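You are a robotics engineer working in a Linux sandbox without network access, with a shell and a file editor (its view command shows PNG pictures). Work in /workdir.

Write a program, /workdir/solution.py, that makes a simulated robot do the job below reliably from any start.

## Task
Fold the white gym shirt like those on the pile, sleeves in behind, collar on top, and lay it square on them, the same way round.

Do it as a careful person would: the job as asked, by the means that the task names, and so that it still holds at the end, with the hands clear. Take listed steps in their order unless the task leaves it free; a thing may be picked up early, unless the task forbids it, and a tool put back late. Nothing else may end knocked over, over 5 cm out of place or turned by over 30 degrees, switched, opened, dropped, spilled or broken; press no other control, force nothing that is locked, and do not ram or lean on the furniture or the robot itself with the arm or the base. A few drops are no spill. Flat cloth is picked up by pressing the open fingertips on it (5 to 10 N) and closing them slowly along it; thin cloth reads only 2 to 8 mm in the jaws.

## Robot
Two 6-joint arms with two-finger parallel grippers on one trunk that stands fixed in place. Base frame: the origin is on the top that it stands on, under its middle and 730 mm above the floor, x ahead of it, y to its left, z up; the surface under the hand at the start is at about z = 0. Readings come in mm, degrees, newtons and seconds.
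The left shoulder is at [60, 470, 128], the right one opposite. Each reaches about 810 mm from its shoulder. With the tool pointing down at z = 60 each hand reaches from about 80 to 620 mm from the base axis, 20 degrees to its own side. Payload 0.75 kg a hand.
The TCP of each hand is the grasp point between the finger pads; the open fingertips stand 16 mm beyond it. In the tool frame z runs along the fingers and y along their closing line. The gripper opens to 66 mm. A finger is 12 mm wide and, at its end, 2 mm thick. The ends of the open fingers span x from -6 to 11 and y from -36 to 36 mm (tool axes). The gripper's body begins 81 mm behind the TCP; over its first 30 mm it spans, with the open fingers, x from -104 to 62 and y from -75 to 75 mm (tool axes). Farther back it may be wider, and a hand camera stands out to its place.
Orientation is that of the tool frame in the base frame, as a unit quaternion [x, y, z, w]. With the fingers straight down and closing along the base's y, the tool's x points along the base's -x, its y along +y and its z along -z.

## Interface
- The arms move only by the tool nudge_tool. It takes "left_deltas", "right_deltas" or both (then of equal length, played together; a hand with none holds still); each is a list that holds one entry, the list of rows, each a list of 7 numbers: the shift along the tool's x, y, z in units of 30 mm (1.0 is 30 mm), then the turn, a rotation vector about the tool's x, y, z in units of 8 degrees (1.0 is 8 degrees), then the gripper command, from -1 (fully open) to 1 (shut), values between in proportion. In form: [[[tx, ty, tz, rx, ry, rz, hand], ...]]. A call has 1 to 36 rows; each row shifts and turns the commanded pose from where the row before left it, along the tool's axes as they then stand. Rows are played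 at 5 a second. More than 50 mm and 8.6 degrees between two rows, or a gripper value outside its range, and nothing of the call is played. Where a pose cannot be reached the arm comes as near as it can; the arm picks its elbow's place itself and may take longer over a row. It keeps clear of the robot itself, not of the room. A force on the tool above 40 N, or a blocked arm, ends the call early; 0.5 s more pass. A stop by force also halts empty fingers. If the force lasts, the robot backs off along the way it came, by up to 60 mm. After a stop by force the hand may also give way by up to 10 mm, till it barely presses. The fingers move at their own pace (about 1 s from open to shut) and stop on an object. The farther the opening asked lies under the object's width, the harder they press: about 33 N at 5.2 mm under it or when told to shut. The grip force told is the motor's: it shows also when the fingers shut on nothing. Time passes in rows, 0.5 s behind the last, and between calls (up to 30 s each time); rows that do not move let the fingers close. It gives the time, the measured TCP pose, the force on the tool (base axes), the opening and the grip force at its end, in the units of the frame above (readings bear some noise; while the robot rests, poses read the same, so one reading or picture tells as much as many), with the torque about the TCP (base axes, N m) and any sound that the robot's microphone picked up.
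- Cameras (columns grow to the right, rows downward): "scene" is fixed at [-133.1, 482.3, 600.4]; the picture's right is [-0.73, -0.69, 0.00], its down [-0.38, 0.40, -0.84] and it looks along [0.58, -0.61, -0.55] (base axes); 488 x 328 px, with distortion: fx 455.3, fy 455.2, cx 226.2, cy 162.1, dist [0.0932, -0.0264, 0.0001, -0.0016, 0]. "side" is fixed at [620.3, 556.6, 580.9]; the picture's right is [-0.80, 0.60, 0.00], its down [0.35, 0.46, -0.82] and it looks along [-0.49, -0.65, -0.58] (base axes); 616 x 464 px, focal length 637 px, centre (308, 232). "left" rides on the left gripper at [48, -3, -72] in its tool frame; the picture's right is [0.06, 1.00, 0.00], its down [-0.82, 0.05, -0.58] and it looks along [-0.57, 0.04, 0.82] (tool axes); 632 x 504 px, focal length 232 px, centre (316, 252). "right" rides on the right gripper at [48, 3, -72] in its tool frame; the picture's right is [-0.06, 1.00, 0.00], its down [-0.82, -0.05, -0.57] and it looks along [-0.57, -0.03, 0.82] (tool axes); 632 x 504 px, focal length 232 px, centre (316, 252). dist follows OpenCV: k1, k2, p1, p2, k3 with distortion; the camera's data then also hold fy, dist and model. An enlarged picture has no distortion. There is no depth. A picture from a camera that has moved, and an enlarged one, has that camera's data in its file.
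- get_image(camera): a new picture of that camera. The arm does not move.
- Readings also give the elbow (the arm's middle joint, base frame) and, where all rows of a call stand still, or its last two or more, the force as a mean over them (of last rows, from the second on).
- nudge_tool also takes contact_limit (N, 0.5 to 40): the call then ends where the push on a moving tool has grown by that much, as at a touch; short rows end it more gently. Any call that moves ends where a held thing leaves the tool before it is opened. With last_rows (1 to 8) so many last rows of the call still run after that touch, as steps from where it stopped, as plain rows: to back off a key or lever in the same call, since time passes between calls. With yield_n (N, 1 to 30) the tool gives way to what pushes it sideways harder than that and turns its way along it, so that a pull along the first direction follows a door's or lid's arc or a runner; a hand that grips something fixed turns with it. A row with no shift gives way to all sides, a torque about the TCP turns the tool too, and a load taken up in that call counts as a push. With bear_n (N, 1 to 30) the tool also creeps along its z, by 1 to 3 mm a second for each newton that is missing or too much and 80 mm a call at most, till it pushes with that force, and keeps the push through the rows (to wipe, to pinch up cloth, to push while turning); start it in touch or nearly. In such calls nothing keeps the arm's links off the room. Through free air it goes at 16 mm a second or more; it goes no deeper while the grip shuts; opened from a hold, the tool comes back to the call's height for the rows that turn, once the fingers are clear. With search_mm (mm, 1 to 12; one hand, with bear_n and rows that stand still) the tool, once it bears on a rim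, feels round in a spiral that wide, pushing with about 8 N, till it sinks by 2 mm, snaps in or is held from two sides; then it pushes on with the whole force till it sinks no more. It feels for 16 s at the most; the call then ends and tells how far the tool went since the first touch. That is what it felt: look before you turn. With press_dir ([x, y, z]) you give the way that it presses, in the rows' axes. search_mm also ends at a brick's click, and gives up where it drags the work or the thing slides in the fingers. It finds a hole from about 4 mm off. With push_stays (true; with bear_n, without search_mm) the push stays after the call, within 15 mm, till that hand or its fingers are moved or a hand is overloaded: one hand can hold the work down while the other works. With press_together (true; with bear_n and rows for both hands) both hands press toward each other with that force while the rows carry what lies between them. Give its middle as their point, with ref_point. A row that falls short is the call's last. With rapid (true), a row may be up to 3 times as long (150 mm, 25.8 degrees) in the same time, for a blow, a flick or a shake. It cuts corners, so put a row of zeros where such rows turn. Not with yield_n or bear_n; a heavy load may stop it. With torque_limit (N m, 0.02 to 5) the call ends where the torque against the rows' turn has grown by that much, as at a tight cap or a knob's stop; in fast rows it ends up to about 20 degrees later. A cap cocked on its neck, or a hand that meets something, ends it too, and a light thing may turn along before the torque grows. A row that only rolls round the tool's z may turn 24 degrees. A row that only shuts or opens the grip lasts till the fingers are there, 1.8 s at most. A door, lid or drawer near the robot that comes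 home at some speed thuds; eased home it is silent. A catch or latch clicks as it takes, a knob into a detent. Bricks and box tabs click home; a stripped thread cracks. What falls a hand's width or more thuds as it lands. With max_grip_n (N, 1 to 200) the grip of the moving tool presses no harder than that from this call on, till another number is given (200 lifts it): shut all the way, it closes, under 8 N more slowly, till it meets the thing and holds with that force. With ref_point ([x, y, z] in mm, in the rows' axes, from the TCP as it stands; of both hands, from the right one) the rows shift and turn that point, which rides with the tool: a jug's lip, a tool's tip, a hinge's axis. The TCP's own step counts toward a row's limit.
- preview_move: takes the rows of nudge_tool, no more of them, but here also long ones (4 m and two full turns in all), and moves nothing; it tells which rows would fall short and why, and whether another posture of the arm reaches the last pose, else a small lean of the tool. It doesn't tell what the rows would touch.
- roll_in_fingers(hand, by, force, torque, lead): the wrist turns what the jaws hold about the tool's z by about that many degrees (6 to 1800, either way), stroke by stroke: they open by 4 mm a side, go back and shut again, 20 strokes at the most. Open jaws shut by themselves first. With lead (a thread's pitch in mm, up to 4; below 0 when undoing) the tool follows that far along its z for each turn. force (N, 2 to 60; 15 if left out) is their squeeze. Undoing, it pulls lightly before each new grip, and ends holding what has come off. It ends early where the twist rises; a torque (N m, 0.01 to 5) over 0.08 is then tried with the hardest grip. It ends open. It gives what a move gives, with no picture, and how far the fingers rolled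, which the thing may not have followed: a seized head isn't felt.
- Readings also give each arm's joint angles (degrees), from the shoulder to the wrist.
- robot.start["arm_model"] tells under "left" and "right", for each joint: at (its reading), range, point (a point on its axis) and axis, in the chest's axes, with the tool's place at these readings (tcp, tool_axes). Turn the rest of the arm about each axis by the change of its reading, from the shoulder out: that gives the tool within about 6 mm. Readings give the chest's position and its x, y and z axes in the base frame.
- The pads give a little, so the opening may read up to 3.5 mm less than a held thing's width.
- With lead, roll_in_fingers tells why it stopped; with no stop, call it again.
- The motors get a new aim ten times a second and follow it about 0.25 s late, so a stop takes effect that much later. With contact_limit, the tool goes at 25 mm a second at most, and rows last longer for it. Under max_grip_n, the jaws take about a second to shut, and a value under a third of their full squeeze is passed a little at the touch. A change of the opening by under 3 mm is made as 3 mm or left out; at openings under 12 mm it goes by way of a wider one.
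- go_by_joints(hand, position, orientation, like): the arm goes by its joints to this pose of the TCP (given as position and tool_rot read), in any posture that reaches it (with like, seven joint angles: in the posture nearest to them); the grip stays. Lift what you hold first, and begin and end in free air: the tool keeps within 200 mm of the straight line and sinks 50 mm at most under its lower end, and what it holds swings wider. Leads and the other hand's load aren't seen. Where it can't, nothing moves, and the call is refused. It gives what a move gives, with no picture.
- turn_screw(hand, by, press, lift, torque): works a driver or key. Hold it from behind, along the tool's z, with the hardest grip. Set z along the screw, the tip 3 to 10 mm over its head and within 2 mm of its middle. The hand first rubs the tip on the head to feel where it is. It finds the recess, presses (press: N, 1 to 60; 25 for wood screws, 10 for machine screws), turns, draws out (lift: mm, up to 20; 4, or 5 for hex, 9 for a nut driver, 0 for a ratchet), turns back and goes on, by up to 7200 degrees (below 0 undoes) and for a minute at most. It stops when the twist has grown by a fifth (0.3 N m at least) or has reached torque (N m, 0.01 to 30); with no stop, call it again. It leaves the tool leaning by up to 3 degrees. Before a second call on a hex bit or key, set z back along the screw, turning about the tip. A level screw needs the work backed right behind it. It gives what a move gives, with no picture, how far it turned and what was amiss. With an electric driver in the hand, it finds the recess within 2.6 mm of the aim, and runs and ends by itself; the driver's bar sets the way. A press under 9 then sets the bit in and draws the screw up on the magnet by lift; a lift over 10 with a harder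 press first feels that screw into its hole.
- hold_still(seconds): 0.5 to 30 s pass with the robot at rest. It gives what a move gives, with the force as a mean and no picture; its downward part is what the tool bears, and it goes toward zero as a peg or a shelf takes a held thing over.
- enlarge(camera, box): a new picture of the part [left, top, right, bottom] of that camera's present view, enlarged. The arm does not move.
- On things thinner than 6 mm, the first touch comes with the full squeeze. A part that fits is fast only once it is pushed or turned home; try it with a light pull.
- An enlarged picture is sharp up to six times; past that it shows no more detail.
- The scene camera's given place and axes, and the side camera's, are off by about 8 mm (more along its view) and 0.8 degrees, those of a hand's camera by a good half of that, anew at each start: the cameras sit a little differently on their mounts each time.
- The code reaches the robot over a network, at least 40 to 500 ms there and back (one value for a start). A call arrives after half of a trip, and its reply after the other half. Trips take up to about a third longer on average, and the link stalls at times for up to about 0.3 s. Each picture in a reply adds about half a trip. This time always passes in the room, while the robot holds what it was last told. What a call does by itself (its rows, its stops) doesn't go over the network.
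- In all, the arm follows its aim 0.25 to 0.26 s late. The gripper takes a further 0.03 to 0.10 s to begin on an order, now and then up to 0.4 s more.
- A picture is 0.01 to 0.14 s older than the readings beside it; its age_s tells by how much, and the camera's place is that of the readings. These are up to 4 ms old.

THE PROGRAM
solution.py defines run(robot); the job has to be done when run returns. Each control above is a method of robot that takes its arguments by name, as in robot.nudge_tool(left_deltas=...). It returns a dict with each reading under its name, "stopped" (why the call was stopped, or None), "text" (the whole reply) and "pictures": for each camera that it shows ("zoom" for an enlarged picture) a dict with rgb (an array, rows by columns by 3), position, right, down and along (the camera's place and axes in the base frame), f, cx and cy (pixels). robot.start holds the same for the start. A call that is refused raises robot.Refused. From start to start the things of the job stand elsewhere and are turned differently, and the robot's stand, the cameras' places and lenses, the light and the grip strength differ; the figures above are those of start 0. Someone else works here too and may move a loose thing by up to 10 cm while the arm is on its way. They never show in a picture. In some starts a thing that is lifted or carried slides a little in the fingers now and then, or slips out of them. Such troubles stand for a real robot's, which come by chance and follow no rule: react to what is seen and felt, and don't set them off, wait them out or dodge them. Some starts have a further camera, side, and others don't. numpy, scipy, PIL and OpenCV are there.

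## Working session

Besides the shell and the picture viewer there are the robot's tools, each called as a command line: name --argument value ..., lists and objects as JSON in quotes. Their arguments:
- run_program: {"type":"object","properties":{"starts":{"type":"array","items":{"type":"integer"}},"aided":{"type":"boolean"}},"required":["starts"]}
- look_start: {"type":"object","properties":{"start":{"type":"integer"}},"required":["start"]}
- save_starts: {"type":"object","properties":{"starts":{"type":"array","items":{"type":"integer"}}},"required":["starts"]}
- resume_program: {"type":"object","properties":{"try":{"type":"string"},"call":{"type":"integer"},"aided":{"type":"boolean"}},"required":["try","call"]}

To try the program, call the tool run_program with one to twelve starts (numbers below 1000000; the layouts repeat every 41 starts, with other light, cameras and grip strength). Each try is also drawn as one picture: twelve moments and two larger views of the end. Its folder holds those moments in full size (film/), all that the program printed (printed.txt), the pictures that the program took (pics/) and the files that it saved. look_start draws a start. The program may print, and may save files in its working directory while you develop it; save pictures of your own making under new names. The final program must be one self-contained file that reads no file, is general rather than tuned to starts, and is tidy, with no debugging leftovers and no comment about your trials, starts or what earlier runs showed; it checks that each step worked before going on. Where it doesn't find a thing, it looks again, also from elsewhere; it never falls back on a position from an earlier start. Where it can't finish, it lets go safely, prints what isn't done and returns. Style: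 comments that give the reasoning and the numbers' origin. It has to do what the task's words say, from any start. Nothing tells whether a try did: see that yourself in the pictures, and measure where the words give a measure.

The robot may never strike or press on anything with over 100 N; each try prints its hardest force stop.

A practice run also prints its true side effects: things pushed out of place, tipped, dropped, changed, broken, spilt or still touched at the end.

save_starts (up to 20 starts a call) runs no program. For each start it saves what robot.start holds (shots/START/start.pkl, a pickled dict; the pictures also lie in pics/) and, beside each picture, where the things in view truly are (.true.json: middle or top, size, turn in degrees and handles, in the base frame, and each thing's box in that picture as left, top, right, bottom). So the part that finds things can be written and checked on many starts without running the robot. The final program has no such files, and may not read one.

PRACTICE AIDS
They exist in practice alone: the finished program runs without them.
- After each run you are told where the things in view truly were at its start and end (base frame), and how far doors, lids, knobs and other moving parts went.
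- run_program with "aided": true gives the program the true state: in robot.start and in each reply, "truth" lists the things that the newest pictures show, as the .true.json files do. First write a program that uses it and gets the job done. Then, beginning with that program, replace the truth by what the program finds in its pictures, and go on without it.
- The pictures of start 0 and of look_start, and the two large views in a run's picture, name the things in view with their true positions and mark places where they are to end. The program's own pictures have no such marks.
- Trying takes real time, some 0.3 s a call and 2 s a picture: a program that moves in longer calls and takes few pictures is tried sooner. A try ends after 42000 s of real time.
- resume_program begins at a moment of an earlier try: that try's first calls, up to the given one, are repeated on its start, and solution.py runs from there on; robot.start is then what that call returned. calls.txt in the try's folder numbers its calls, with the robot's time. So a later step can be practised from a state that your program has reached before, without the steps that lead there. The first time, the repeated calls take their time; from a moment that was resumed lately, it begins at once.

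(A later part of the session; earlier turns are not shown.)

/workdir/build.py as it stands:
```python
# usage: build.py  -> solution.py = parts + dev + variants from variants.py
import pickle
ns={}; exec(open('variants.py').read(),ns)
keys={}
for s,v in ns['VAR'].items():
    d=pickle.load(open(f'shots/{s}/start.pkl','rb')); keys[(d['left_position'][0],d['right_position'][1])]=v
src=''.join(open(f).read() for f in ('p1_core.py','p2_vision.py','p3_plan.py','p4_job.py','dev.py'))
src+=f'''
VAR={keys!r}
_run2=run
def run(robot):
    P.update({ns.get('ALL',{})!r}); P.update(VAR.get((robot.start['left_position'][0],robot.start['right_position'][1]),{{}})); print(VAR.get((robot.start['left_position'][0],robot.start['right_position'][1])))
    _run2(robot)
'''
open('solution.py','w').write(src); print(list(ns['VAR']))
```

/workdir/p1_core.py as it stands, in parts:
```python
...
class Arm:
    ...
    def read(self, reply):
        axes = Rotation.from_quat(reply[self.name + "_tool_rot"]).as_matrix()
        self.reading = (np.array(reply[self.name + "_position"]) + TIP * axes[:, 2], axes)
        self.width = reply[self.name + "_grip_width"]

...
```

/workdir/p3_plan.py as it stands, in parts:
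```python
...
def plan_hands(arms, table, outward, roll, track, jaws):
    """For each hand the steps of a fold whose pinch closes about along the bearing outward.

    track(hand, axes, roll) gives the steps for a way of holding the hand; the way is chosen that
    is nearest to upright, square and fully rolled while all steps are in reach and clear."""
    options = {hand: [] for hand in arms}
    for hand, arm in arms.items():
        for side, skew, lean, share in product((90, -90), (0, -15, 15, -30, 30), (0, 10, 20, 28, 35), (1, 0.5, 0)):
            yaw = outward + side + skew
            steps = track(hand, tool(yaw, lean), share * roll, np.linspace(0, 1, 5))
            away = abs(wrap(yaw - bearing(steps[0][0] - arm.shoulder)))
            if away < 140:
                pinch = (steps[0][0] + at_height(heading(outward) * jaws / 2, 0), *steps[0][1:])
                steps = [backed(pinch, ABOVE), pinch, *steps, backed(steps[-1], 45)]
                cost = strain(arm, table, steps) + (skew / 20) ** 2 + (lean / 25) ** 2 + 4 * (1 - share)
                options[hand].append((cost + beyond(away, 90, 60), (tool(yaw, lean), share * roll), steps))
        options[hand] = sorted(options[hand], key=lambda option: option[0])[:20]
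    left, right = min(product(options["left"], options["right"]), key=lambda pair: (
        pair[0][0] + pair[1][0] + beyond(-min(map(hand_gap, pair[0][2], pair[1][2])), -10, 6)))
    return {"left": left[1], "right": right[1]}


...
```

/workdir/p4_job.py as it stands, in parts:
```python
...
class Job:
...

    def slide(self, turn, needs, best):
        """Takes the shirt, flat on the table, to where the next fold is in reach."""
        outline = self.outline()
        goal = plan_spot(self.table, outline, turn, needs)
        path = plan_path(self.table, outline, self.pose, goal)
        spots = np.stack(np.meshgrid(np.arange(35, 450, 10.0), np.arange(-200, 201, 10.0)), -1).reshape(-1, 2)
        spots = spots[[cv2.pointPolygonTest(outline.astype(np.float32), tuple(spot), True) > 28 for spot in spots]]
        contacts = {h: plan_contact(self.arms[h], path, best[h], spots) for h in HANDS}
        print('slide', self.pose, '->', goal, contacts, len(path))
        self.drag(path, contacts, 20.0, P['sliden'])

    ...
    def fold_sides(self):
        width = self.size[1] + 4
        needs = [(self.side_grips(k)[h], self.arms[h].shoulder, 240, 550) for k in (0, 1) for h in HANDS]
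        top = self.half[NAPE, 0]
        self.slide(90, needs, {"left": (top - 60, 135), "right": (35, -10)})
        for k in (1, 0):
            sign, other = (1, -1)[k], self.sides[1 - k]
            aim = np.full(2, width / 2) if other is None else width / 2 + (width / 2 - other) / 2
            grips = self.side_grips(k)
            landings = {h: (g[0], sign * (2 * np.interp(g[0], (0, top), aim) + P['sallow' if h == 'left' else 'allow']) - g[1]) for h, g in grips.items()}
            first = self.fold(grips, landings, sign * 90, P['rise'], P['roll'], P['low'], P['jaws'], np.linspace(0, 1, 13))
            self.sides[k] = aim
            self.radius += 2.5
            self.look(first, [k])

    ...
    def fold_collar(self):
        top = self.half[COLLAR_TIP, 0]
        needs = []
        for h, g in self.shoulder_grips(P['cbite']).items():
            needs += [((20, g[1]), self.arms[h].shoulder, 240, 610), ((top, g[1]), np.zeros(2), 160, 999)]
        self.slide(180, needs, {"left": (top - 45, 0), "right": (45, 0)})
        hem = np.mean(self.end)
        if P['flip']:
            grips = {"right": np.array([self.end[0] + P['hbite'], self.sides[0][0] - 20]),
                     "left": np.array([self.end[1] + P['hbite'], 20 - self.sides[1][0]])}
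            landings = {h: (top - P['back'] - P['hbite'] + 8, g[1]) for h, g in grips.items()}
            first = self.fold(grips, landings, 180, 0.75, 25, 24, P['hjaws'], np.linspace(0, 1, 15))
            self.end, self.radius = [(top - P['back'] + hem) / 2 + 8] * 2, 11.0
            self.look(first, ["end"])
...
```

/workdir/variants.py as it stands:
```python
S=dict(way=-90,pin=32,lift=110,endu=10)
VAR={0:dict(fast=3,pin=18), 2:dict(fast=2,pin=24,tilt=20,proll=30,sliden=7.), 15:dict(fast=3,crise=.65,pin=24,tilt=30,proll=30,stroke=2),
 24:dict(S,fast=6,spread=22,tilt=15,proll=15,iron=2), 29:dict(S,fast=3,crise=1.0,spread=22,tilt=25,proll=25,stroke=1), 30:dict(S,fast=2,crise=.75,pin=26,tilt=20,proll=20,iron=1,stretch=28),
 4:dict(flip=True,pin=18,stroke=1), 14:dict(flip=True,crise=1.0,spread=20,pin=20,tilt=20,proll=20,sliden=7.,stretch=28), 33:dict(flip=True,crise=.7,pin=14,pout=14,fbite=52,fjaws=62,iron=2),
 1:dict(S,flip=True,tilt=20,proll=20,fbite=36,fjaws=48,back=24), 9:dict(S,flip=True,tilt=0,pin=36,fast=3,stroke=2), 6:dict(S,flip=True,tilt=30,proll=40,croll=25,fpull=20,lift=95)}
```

View /workdir/v/show.png

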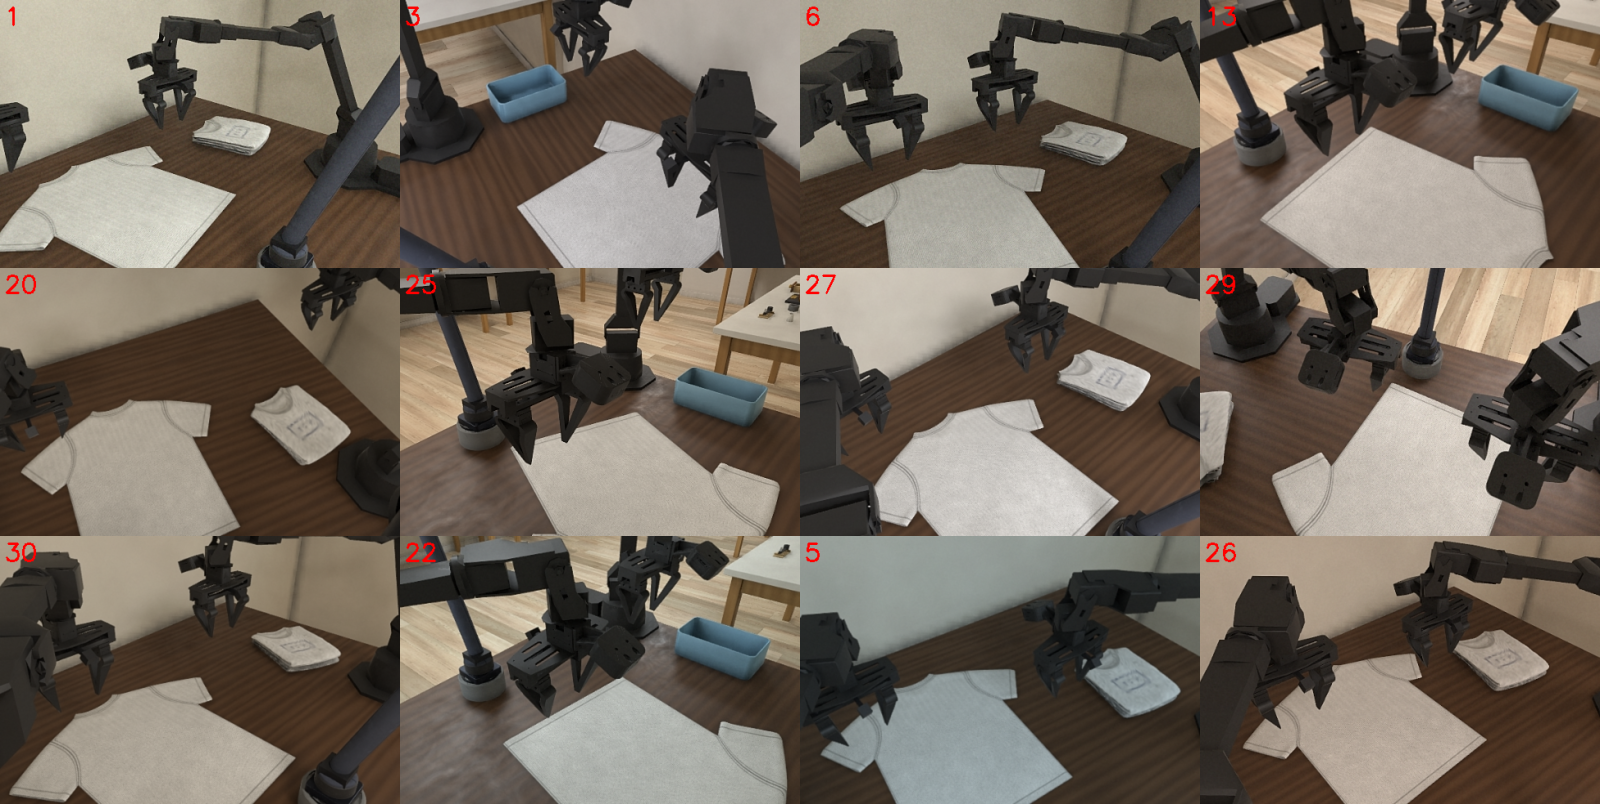

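```bash
cd /workdir; sed -i 's/pair\[1\]\[2\])), -10, 6)/pair[1][2])), -30, 8)/' p3_plan.py; sed -i 's/"right": (45, 0)})/"right": (90, 0)})/' p4_job.py; python3 mock.py 0,24,4,6 2>&1 | grep -vE "PINCH|lean (0|10) roll 35|room" | cut -c1-170; python3 build.py
```

```text
== 0
slide [135. 120.   1.] -> [ 340. -112.   90.] {'left': array([375., 130.]), 'right': array([ 35., -30.])} 23
slide [ 340. -112.   90.] -> [580.   0. 180.] {'left': array([405.,   0.]), 'right': array([95., 50.])} 23
fold left [173.  76.   2.] [562.  82.  24.] yaw 105 lean 20 roll 0 slack 9 head 72 gap 34
fold right [173. -76.   2.] [562. -82.  24.] yaw -90 lean 28 roll 0 slack 4 head 59 gap 34
slide [496.   0.   0.] -> [ 582. -354.   -3.] 23
cpu 3.4 sim 127
== 24
slide [123. 162. -13.] -> [ 340. -112.   90.] {'left': array([375., 130.]), 'right': array([ 65., -50.])} 26
slide [ 340. -112.   90.] -> [580.   0. 180.] {'left': array([405.,   0.]), 'right': array([95., 50.])} 23
fold left [173.  75.   2.] [562.  86.  24.] yaw 105 lean 20 roll 0 slack 11 head 72 gap 33
fold right [173. -75.   2.] [562. -86.  24.] yaw -90 lean 28 roll 0 slack 4 head 59 gap 33
slide [494.   0.   0.] -> [477. -95. -12.] 6
cpu 3.7 sim 144
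== 4
slide [195. 140.  -8.] -> [ 340. -112.   90.] {'left': array([365., 140.]), 'right': array([ 35., -50.])} 25
slide [ 340. -112.   90.] -> [580.   0. 180.] {'left': array([405.,   0.]), 'right': array([95., 50.])} 23
fold left [548.  72.   2.] [187.  72.  24.] yaw -75 lean 28 roll 25 slack 12 head 43 gap 36
fold right [548. -72.   2.] [187. -72.  24.] yaw 75 lean 28 roll 25 slack 12 head 43 gap 36
fold left [189.  76.   2.] [543.  82.  24.] yaw 90 lean 20 roll 0 slack 11 head 72 gap 23
fold right [189. -76.   2.] [543. -82.  24.] yaw -90 lean 20 roll 0 slack 10 head 30 gap 23
slide [492.   0.   0.] -> [ 532. -321.   -8.] 20
cpu 4.5 sim 154
== 6
slide [156. 142. -22.] -> [ 340. -112.   90.] {'left': array([365., 150.]), 'right': array([ 35., -40.])} 28
slide [ 340. -112.   90.] -> [580.   0. 180.] {'left': array([405.,   0.]), 'right': array([95., 50.])} 23
fold left [548.  72.   2.] [187.  72.  24.] yaw -75 lean 28 roll 25 slack 12 head 43 gap 36
fold right [548. -72.   2.] [187. -72.  24.] yaw 75 lean 28 roll 25 slack 12 head 43 gap 36
fold left [189.  76.   2.] [558.  82.  24.] yaw 105 lean 20 roll 0 slack 12 head 72 gap 34
fold right [189. -76.   2.] [558. -82.  24.] yaw -90 lean 28 roll 0 slack 5 head 59 gap 34
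slide [508.   0.   0.] -> [ 342. -196.   14.] 15
   !! call rows 6 slack 99 33 gap 721 handgap 570 head -4 post 465 t=133
   !! call rows 8 slack 99 40 gap 538 handgap 402 head -511 post 498 t=138
   !! call rows 2 slack 99 38 gap 661 handgap 531 head -514 post 567 t=139
   !! call rows 16 slack 99 22 gap 582 handgap 394 head -514 post 476 t=143
cpu 4.3 sim 143
[0, 2, 15, 24, 29, 30, 4, 14, 33, 1, 9, 6]
```

```bash
cd /workdir; python3 - <<'E'
s=open('p4_job.py').read()
s=s.replace("def slide(self, turn, needs, best):","def slide(self, turn, needs, best, aside):").replace("np.arange(-200, 201, 10.0)","np.arange(-aside, aside + 1, 10.0)")
s=s.replace('"right": (35, -10)})','"right": (35, -10)}, 200)').replace('"right": (90, 0)})','"right": (60, 0)}, 0)')
open('p4_job.py','w').write(s)
E
sed -i 's/tilt=30/tilt=25/g' variants.py; python3 mock.py 0,6,15 2>&1 | grep -vE "PINCH|lean (0|10) roll 35|room" | cut -c1-170; python3 build.py
```

```text
== 0
slide [135. 120.   1.] -> [ 340. -112.   90.] {'left': array([375., 130.]), 'right': array([ 35., -30.])} 23
slide [ 340. -112.   90.] -> [580.   0. 180.] {'left': array([405.,   0.]), 'right': array([75.,  0.])} 23
fold left [173.  76.   2.] [562.  82.  24.] yaw 105 lean 20 roll 0 slack 9 head 72 gap 34
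fold right [173. -76.   2.] [562. -82.  24.] yaw -90 lean 28 roll 0 slack 4 head 59 gap 34
slide [496.   0.   0.] -> [ 582. -354.   -3.] 23
cpu 3.8 sim 127
== 6
slide [156. 142. -22.] -> [ 340. -112.   90.] {'left': array([365., 150.]), 'right': array([ 35., -40.])} 28
slide [ 340. -112.   90.] -> [580.   0. 180.] {'left': array([405.,   0.]), 'right': array([75.,  0.])} 23
fold left [548.  72.   2.] [187.  72.  24.] yaw -75 lean 28 roll 25 slack 12 head 43 gap 36
fold right [548. -72.   2.] [187. -72.  24.] yaw 75 lean 28 roll 25 slack 12 head 43 gap 36
fold left [189.  76.   2.] [558.  82.  24.] yaw 105 lean 20 roll 0 slack 12 head 72 gap 34
fold right [189. -76.   2.] [558. -82.  24.] yaw -90 lean 28 roll 0 slack 5 head 59 gap 34
slide [508.   0.   0.] -> [ 342. -196.   14.] 15
   !! call rows 6 slack 99 31 gap 714 handgap 562 head 7 post 459 t=133
   !! call rows 8 slack 99 41 gap 531 handgap 393 head -510 post 492 t=138
   !! call rows 2 slack 99 38 gap 660 handgap 530 head -514 post 567 t=139
   !! call rows 16 slack 99 22 gap 582 handgap 394 head -514 post 476 t=143
cpu 4.5 sim 143
== 15
   !! call rows 10 slack 22 -4 gap 302 handgap 144 head 999 post 320 t=3
slide [ 89. 174.  -7.] -> [ 340. -112.   90.] {'left': array([375., 130.]), 'right': array([ 85., -90.])} 25
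slide [ 340. -112.   90.] -> [580.   0. 180.] {'left': array([405.,   0.]), 'right': array([75.,  0.])} 23
fold left [173.  76.   2.] [562.  82.  24.] yaw 90 lean 28 roll 0 slack 4 head 59 gap 34
fold right [173. -76.   2.] [562. -82.  24.] yaw -105 lean 20 roll 0 slack 10 head 72 gap 34
slide [496.   0.   0.] -> [ 579. -218.   16.] 15
   !! call rows 6 slack 99 12 gap 667 handgap 503 head 9 post 436 t=118
cpu 3.5 sim 138
[0, 2, 15, 24, 29, 30, 4, 14, 33, 1, 9, 6]
```

run_program --starts '[0,2,15,24,29,30,4,14,33,1,9,6]' --aided true

```text
start 0: the program ran to its end; ended at 134 s after 99 calls; force stops 0; side effects: none; picture: runs/014_start0/film.png
truly, at the start (base frame, mm): white gym shirt middle [366.0, 122.0, 2.0], its own corners (two of the hem, then the upper outer ends) [[137.0, -47.0, 2.0], [133.0, 286.0, 2.0], [478.0, 376.0, 3.0], [484.0, -129.0, 3.0]], the middle of its top edge [569.0, 125.0, 2.0], 100% lying open; peg basket middle [362.0, 520.0, 35.0], turned -90.0 degrees; folded gym shirt middle [324.0, -340.0, 31.0], turned -93.0 degrees; folded gym shirt middle [334.0, -351.0, 10.0], turned -95.0 degrees
truly, at the end (base frame, mm): white gym shirt middle [326.0, -343.0, 53.0], its own corners (two of the hem, then the upper outer ends) [[418.0, -306.0, 33.0], [404.0, -391.0, 45.0], [384.0, -353.0, 47.0], [359.0, -391.0, 63.0]], the middle of its top edge [416.0, -345.0, 22.0], 26% lying open; folded gym shirt middle [280.0, -339.0, 31.0], turned -91.0 degrees; folded gym shirt middle [310.0, -349.0, 10.0], turned -93.0 degrees; peg basket middle [362.0, 520.0, 35.0], turned -90.0 degrees
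{'fast': 3, 'pin': 18}

start 2: the program ran to its end; ended at 166 s after 99 calls; force stops 0; side effects: none; picture: runs/014_start2/film.png
truly, at the start (base frame, mm): white gym shirt middle [376.0, 120.0, 2.0], its own corners (two of the hem, then the upper outer ends) [[152.0, -56.0, 2.0], [138.0, 277.0, 2.0], [480.0, 377.0, 3.0], [501.0, -127.0, 3.0]], the middle of its top edge [579.0, 129.0, 2.0], 100% lying open; folded gym shirt middle [218.0, -269.0, 31.0], turned -92.0 degrees; peg basket middle [312.0, 570.0, 35.0], turned -90.0 degrees; folded gym shirt middle [228.0, -280.0, 10.0], turned -95.0 degrees
truly, at the end (base frame, mm): white gym shirt middle [203.0, -267.0, 52.0], its own corners (two of the hem, then the upper outer ends) [[361.0, -211.0, 28.0], [358.0, -300.0, 21.0], [185.0, -230.0, 51.0], [200.0, -297.0, 53.0]], the middle of its top edge [162.0, -334.0, 72.0], 32% lying open; folded gym shirt middle [218.0, -269.0, 31.0], turned -92.0 degrees; folded gym shirt middle [228.0, -280.0, 10.0], turned -95.0 degrees; peg basket middle [312.0, 570.0, 35.0], turned -90.0 degrees
{'fast': 2, 'pin': 24, 'tilt': 20, 'proll': 30, 'sliden': 7.0}

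start 15: the program ran to its end; ended at 157 s after 108 calls; force stops 0; side effects: none; picture: runs/014_start15/film.png
truly, at the start (base frame, mm): white gym shirt middle [319.0, 147.0, 2.0], its own corners (two of the hem, then the upper outer ends) [[70.0, 9.0, 2.0], [108.0, 339.0, 2.0], [462.0, 385.0, 3.0], [404.0, -117.0, 3.0]], the middle of its top edge [521.0, 124.0, 2.0], 100% lying open; folded gym shirt middle [331.0, -289.0, 31.0], turned -74.0 degrees; folded gym shirt middle [345.0, -288.0, 10.0], turned -77.0 degrees; peg basket middle [312.0, 520.0, 35.0], turned -90.0 degrees
truly, at the end (base frame, mm): white gym shirt middle [376.0, -284.0, 49.0], its own corners (two of the hem, then the upper outer ends) [[452.0, -247.0, 7.0], [451.0, -327.0, 27.0], [376.0, -250.0, 46.0], [402.0, -333.0, 57.0]], the middle of its top edge [463.0, -305.0, 2.0], 24% lying open; folded gym shirt middle [296.0, -302.0, 31.0], turned -73.0 degrees; folded gym shirt middle [328.0, -296.0, 10.0], turned -76.0 degrees; peg basket middle [312.0, 520.0, 35.0], turned -90.0 degrees
{'fast': 3, 'crise': 0.65, 'pin': 24, 'tilt': 25, 'proll': 30, 'stroke': 2}

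start 24: the program ran to its end; ended at 169 s after 114 calls; force stops 0; side effects: none; picture: runs/014_start24/film.png
truly, at the start (base frame, mm): white gym shirt middle [343.0, 118.0, 2.0], its own corners (two of the hem, then the upper outer ends) [[82.0, 2.0, 2.0], [150.0, 328.0, 2.0], [507.0, 342.0, 3.0], [404.0, -153.0, 3.0]], the middle of its top edge [542.0, 77.0, 2.0], 100% lying open; folded gym shirt middle [435.0, -301.0, 31.0], turned -102.0 degrees; folded gym shirt middle [443.0, -314.0, 10.0], turned -104.0 degrees; peg basket middle [362.0, 520.0, 35.0], turned -90.0 degrees
truly, at the end (base frame, mm): white gym shirt middle [432.0, -253.0, 42.0], its own corners (two of the hem, then the upper outer ends) [[475.0, -99.0, 15.0], [500.0, -214.0, 22.0], [426.0, -397.0, 44.0], [481.0, -211.0, 34.0]], the middle of its top edge [529.0, -321.0, 43.0], 34% lying open; folded gym shirt middle [436.0, -323.0, 31.0], turned -94.0 degrees; folded gym shirt middle [443.0, -322.0, 10.0], turned -102.0 degrees; peg basket middle [362.0, 520.0, 35.0], turned -90.0 degrees
{'way': -90, 'pin': 32, 'lift': 110, 'endu': 10, 'fast': 6, 'spread': 22, 'tilt': 15, 'proll': 15, 'iron': 2}

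start 29: the program ran to its end; ended at 165 s after 106 calls; force stops 0; side effects: none; picture: runs/014_start29/film.png
truly, at the start (base frame, mm): white gym shirt middle [339.0, 84.0, 2.0], its own corners (two of the hem, then the upper outer ends) [[87.0, -49.0, 2.0], [132.0, 281.0, 2.0], [487.0, 319.0, 3.0], [419.0, -181.0, 3.0]], the middle of its top edge [540.0, 57.0, 2.0], 100% lying open; peg basket middle [362.0, 520.0, 35.0], turned -90.0 degrees; folded gym shirt middle [401.0, -396.0, 31.0], turned -62.0 degrees; folded gym shirt middle [413.0, -401.0, 10.0], turned -65.0 degrees
truly, at the end (base frame, mm): white gym shirt middle [400.0, -405.0, 53.0], its own corners (two of the hem, then the upper outer ends) [[444.0, -324.0, 51.0], [479.0, -408.0, 55.0], [467.0, -408.0, 50.0], [444.0, -427.0, 65.0]], the middle of its top edge [511.0, -366.0, 43.0], 30% lying open; folded gym shirt middle [413.0, -417.0, 31.0], turned -61.0 degrees; folded gym shirt middle [413.0, -401.0, 10.0], turned -65.0 degrees
{'way': -90, 'pin': 32, 'lift': 110, 'endu': 10, 'fast': 3, 'crise': 1.0, 'spread': 22, 'tilt': 25, 'proll': 25, 'stroke': 1}

start 30: the program ran to its end; ended at 161 s after 108 calls; force stops 0; side effects: none; picture: runs/014_start30/film.png
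truly, at the start (base frame, mm): white gym shirt middle [327.0, 107.0, 2.0], its own corners (two of the hem, then the upper outer ends) [[100.0, -66.0, 2.0], [91.0, 267.0, 2.0], [435.0, 363.0, 3.0], [449.0, -142.0, 3.0]], the middle of its top edge [530.0, 113.0, 2.0], 100% lying open; peg basket middle [312.0, 470.0, 35.0], turned -90.0 degrees; folded gym shirt middle [337.0, -442.0, 31.0], turned -112.0 degrees; folded gym shirt middle [342.0, -448.0, 10.0], turned -115.0 degrees
truly, at the end (base frame, mm): white gym shirt middle [356.0, -384.0, 39.0], its own corners (two of the hem, then the upper outer ends) [[446.0, -253.0, 9.0], [471.0, -342.0, 19.0], [375.0, -422.0, 42.0], [410.0, -370.0, 35.0]], the middle of its top edge [427.0, -460.0, 43.0], 33% lying open; folded gym shirt middle [333.0, -483.0, 31.0], turned -102.0 degrees; folded gym shirt middle [342.0, -450.0, 10.0], turned -115.0 degrees
{'way': -90, 'pin': 26, 'lift': 110, 'endu': 10, 'fast': 2, 'crise': 0.75, 'tilt': 20, 'proll': 20, 'iron': 1, 'stretch': 28}

start 4: the program ran to its end; ended at 169 s after 120 calls; force stops 0; side effects: none; picture: runs/014_start4/film.png
truly, at the start (base frame, mm): white gym shirt middle [424.0, 106.0, 2.0], its own corners (two of the hem, then the upper outer ends) [[171.0, -25.0, 2.0], [219.0, 304.0, 2.0], [574.0, 339.0, 3.0], [501.0, -160.0, 3.0]], the middle of its top edge [625.0, 77.0, 2.0], 100% lying open; folded gym shirt middle [276.0, -285.0, 31.0], turned -98.0 degrees; peg basket middle [362.0, 520.0, 35.0], turned -90.0 degrees; folded gym shirt middle [284.0, -300.0, 10.0], turned -101.0 degrees
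truly, at the end (base frame, mm): white gym shirt middle [269.0, -274.0, 52.0], its own corners (two of the hem, then the upper outer ends) [[400.0, -229.0, 47.0], [365.0, -339.0, 54.0], [306.0, -232.0, 49.0], [267.0, -318.0, 55.0]], the middle of its top edge [353.0, -325.0, 54.0], 29% lying open; folded gym shirt middle [275.0, -285.0, 31.0], turned -98.0 degrees; folded gym shirt middle [284.0, -300.0, 10.0], turned -101.0 degrees; peg basket middle [362.0, 520.0, 35.0], turned -90.0 degrees
{'flip': True, 'pin': 18, 'stroke': 1}

start 14: the program ran to its end; ended at 149 s after 114 calls; force stops 0; side effects: none; picture: runs/014_start14/film.png
truly, at the start (base frame, mm): white gym shirt middle [347.0, 102.0, 2.0], its own corners (two of the hem, then the upper outer ends) [[95.0, -31.0, 2.0], [140.0, 299.0, 2.0], [495.0, 337.0, 3.0], [426.0, -163.0, 3.0]], the middle of its top edge [548.0, 75.0, 2.0], 100% lying open; folded gym shirt middle [246.0, -242.0, 31.0], turned -67.0 degrees; folded gym shirt middle [259.0, -245.0, 10.0], turned -70.0 degrees; peg basket middle [362.0, 520.0, 35.0], turned -90.0 degrees
truly, at the end (base frame, mm): white gym shirt middle [236.0, -250.0, 57.0], its own corners (two of the hem, then the upper outer ends) [[324.0, -212.0, 56.0], [345.0, -254.0, 63.0], [240.0, -193.0, 51.0], [240.0, -288.0, 73.0]], the middle of its top edge [310.0, -233.0, 63.0], 26% lying open; folded gym shirt middle [231.0, -247.0, 31.0], turned -69.0 degrees; folded gym shirt middle [257.0, -246.0, 10.0], turned -70.0 degrees; peg basket middle [362.0, 520.0, 35.0], turned -90.0 degrees
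{'flip': True, 'crise': 1.0, 'spread': 20, 'pin': 20, 'tilt': 20, 'proll': 20, 'sliden': 7.0, 'stretch': 28}

start 33: the program ran to its end; ended at 207 s after 129 calls; force stops 0; side effects: none; picture: runs/014_start33/film.png
truly, at the start (base frame, mm): white gym shirt middle [332.0, 103.0, 2.0], its own corners (two of the hem, then the upper outer ends) [[63.0, 8.0, 2.0], [156.0, 328.0, 2.0], [513.0, 314.0, 3.0], [372.0, -171.0, 3.0]], the middle of its top edge [527.0, 47.0, 2.0], 100% lying open; peg basket middle [362.0, 520.0, 35.0], turned -90.0 degrees; folded gym shirt middle [288.0, -297.0, 31.0], turned -81.0 degrees; folded gym shirt middle [301.0, -297.0, 10.0], turned -83.0 degrees
truly, at the end (base frame, mm): white gym shirt middle [287.0, -307.0, 53.0], its own corners (two of the hem, then the upper outer ends) [[396.0, -279.0, 51.0], [403.0, -329.0, 56.0], [305.0, -250.0, 51.0], [307.0, -359.0, 56.0]], the middle of its top edge [381.0, -292.0, 51.0], 27% lying open; folded gym shirt middle [288.0, -297.0, 31.0], turned -81.0 degrees; folded gym shirt middle [301.0, -297.0, 10.0], turned -83.0 degrees; peg basket middle [362.0, 520.0, 35.0], turned -90.0 degrees
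{'flip': True, 'crise': 0.7, 'pin': 14, 'pout': 14, 'fbite': 52, 'fjaws': 62, 'iron': 2}

start 1: the program ran to its end; ended at 168 s after 114 calls; force stops 0; side effects: none; picture: runs/014_start1/film.png
truly, at the start (base frame, mm): white gym shirt middle [416.0, 35.0, 2.0], its own corners (two of the hem, then the upper outer ends) [[214.0, -167.0, 2.0], [161.0, 162.0, 2.0], [488.0, 302.0, 3.0], [570.0, -195.0, 3.0]], the middle of its top edge [616.0, 68.0, 2.0], 100% lying open; peg basket middle [312.0, 470.0, 35.0], turned -90.0 degrees; folded gym shirt middle [399.0, -407.0, 31.0], turned -75.0 degrees; folded gym shirt middle [413.0, -406.0, 10.0], turned -78.0 degrees
truly, at the end (base frame, mm): white gym shirt middle [389.0, -411.0, 51.0], its own corners (two of the hem, then the upper outer ends) [[490.0, -354.0, 52.0], [513.0, -431.0, 56.0], [396.0, -363.0, 48.0], [389.0, -450.0, 57.0]], the middle of its top edge [479.0, -406.0, 48.0], 29% lying open; folded gym shirt middle [406.0, -431.0, 31.0], turned -75.0 degrees; folded gym shirt middle [413.0, -408.0, 10.0], turned -78.0 degrees
{'way': -90, 'pin': 32, 'lift': 110, 'endu': 10, 'flip': True, 'tilt': 20, 'proll': 20, 'fbite': 36, 'fjaws': 48, 'back': 24}

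start 9: the program ran to its end; ended at 184 s after 120 calls; force stops 0; side effects: none; picture: runs/014_start9/film.png
truly, at the start (base frame, mm): white gym shirt middle [399.0, 128.0, 2.0], its own corners (two of the hem, then the upper outer ends) [[141.0, 7.0, 2.0], [202.0, 334.0, 2.0], [558.0, 355.0, 3.0], [465.0, -141.0, 3.0]], the middle of its top edge [598.0, 91.0, 2.0], 100% lying open; peg basket middle [312.0, 570.0, 35.0], turned -90.0 degrees; folded gym shirt middle [370.0, -293.0, 31.0], turned -96.0 degrees; folded gym shirt middle [379.0, -307.0, 10.0], turned -99.0 degrees
truly, at the end (base frame, mm): white gym shirt middle [473.0, -264.0, 46.0], its own corners (two of the hem, then the upper outer ends) [[415.0, -99.0, 13.0], [466.0, -150.0, 9.0], [477.0, -262.0, 55.0], [480.0, -321.0, 50.0]], the middle of its top edge [468.0, -319.0, 43.0], 20% lying open; folded gym shirt middle [375.0, -318.0, 31.0], turned -88.0 degrees; folded gym shirt middle [380.0, -313.0, 10.0], turned -97.0 degrees
{'way': -90, 'pin': 36, 'lift': 110, 'endu': 10, 'flip': True, 'tilt': 0, 'fast': 3, 'stroke': 2}

start 6: the program ran to its end; ended at 164 s after 116 calls; force stops 0; side effects: none; picture: runs/014_start6/film.png
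truly, at the start (base frame, mm): white gym shirt middle [371.0, 56.0, 2.0], its own corners (two of the hem, then the upper outer ends) [[94.0, -13.0, 2.0], [217.0, 296.0, 2.0], [571.0, 248.0, 3.0], [384.0, -221.0, 3.0]], the middle of its top edge [559.0, -19.0, 2.0], 100% lying open; peg basket middle [312.0, 470.0, 35.0], turned -90.0 degrees; folded gym shirt middle [395.0, -409.0, 31.0], turned -76.0 degrees; folded gym shirt middle [408.0, -407.0, 10.0], turned -78.0 degrees
truly, at the end (base frame, mm): white gym shirt middle [386.0, -410.0, 51.0], its own corners (two of the hem, then the upper outer ends) [[485.0, -330.0, 46.0], [479.0, -421.0, 55.0], [409.0, -369.0, 50.0], [415.0, -441.0, 56.0]], the middle of its top edge [478.0, -399.0, 64.0], 27% lying open; folded gym shirt middle [402.0, -441.0, 31.0], turned -75.0 degrees; folded gym shirt middle [408.0, -407.0, 10.0], turned -78.0 degrees
{'way': -90, 'pin': 32, 'lift': 95, 'endu': 10, 'flip': True, 'tilt': 25, 'proll': 40, 'croll': 25, 'fpull': 20}
```

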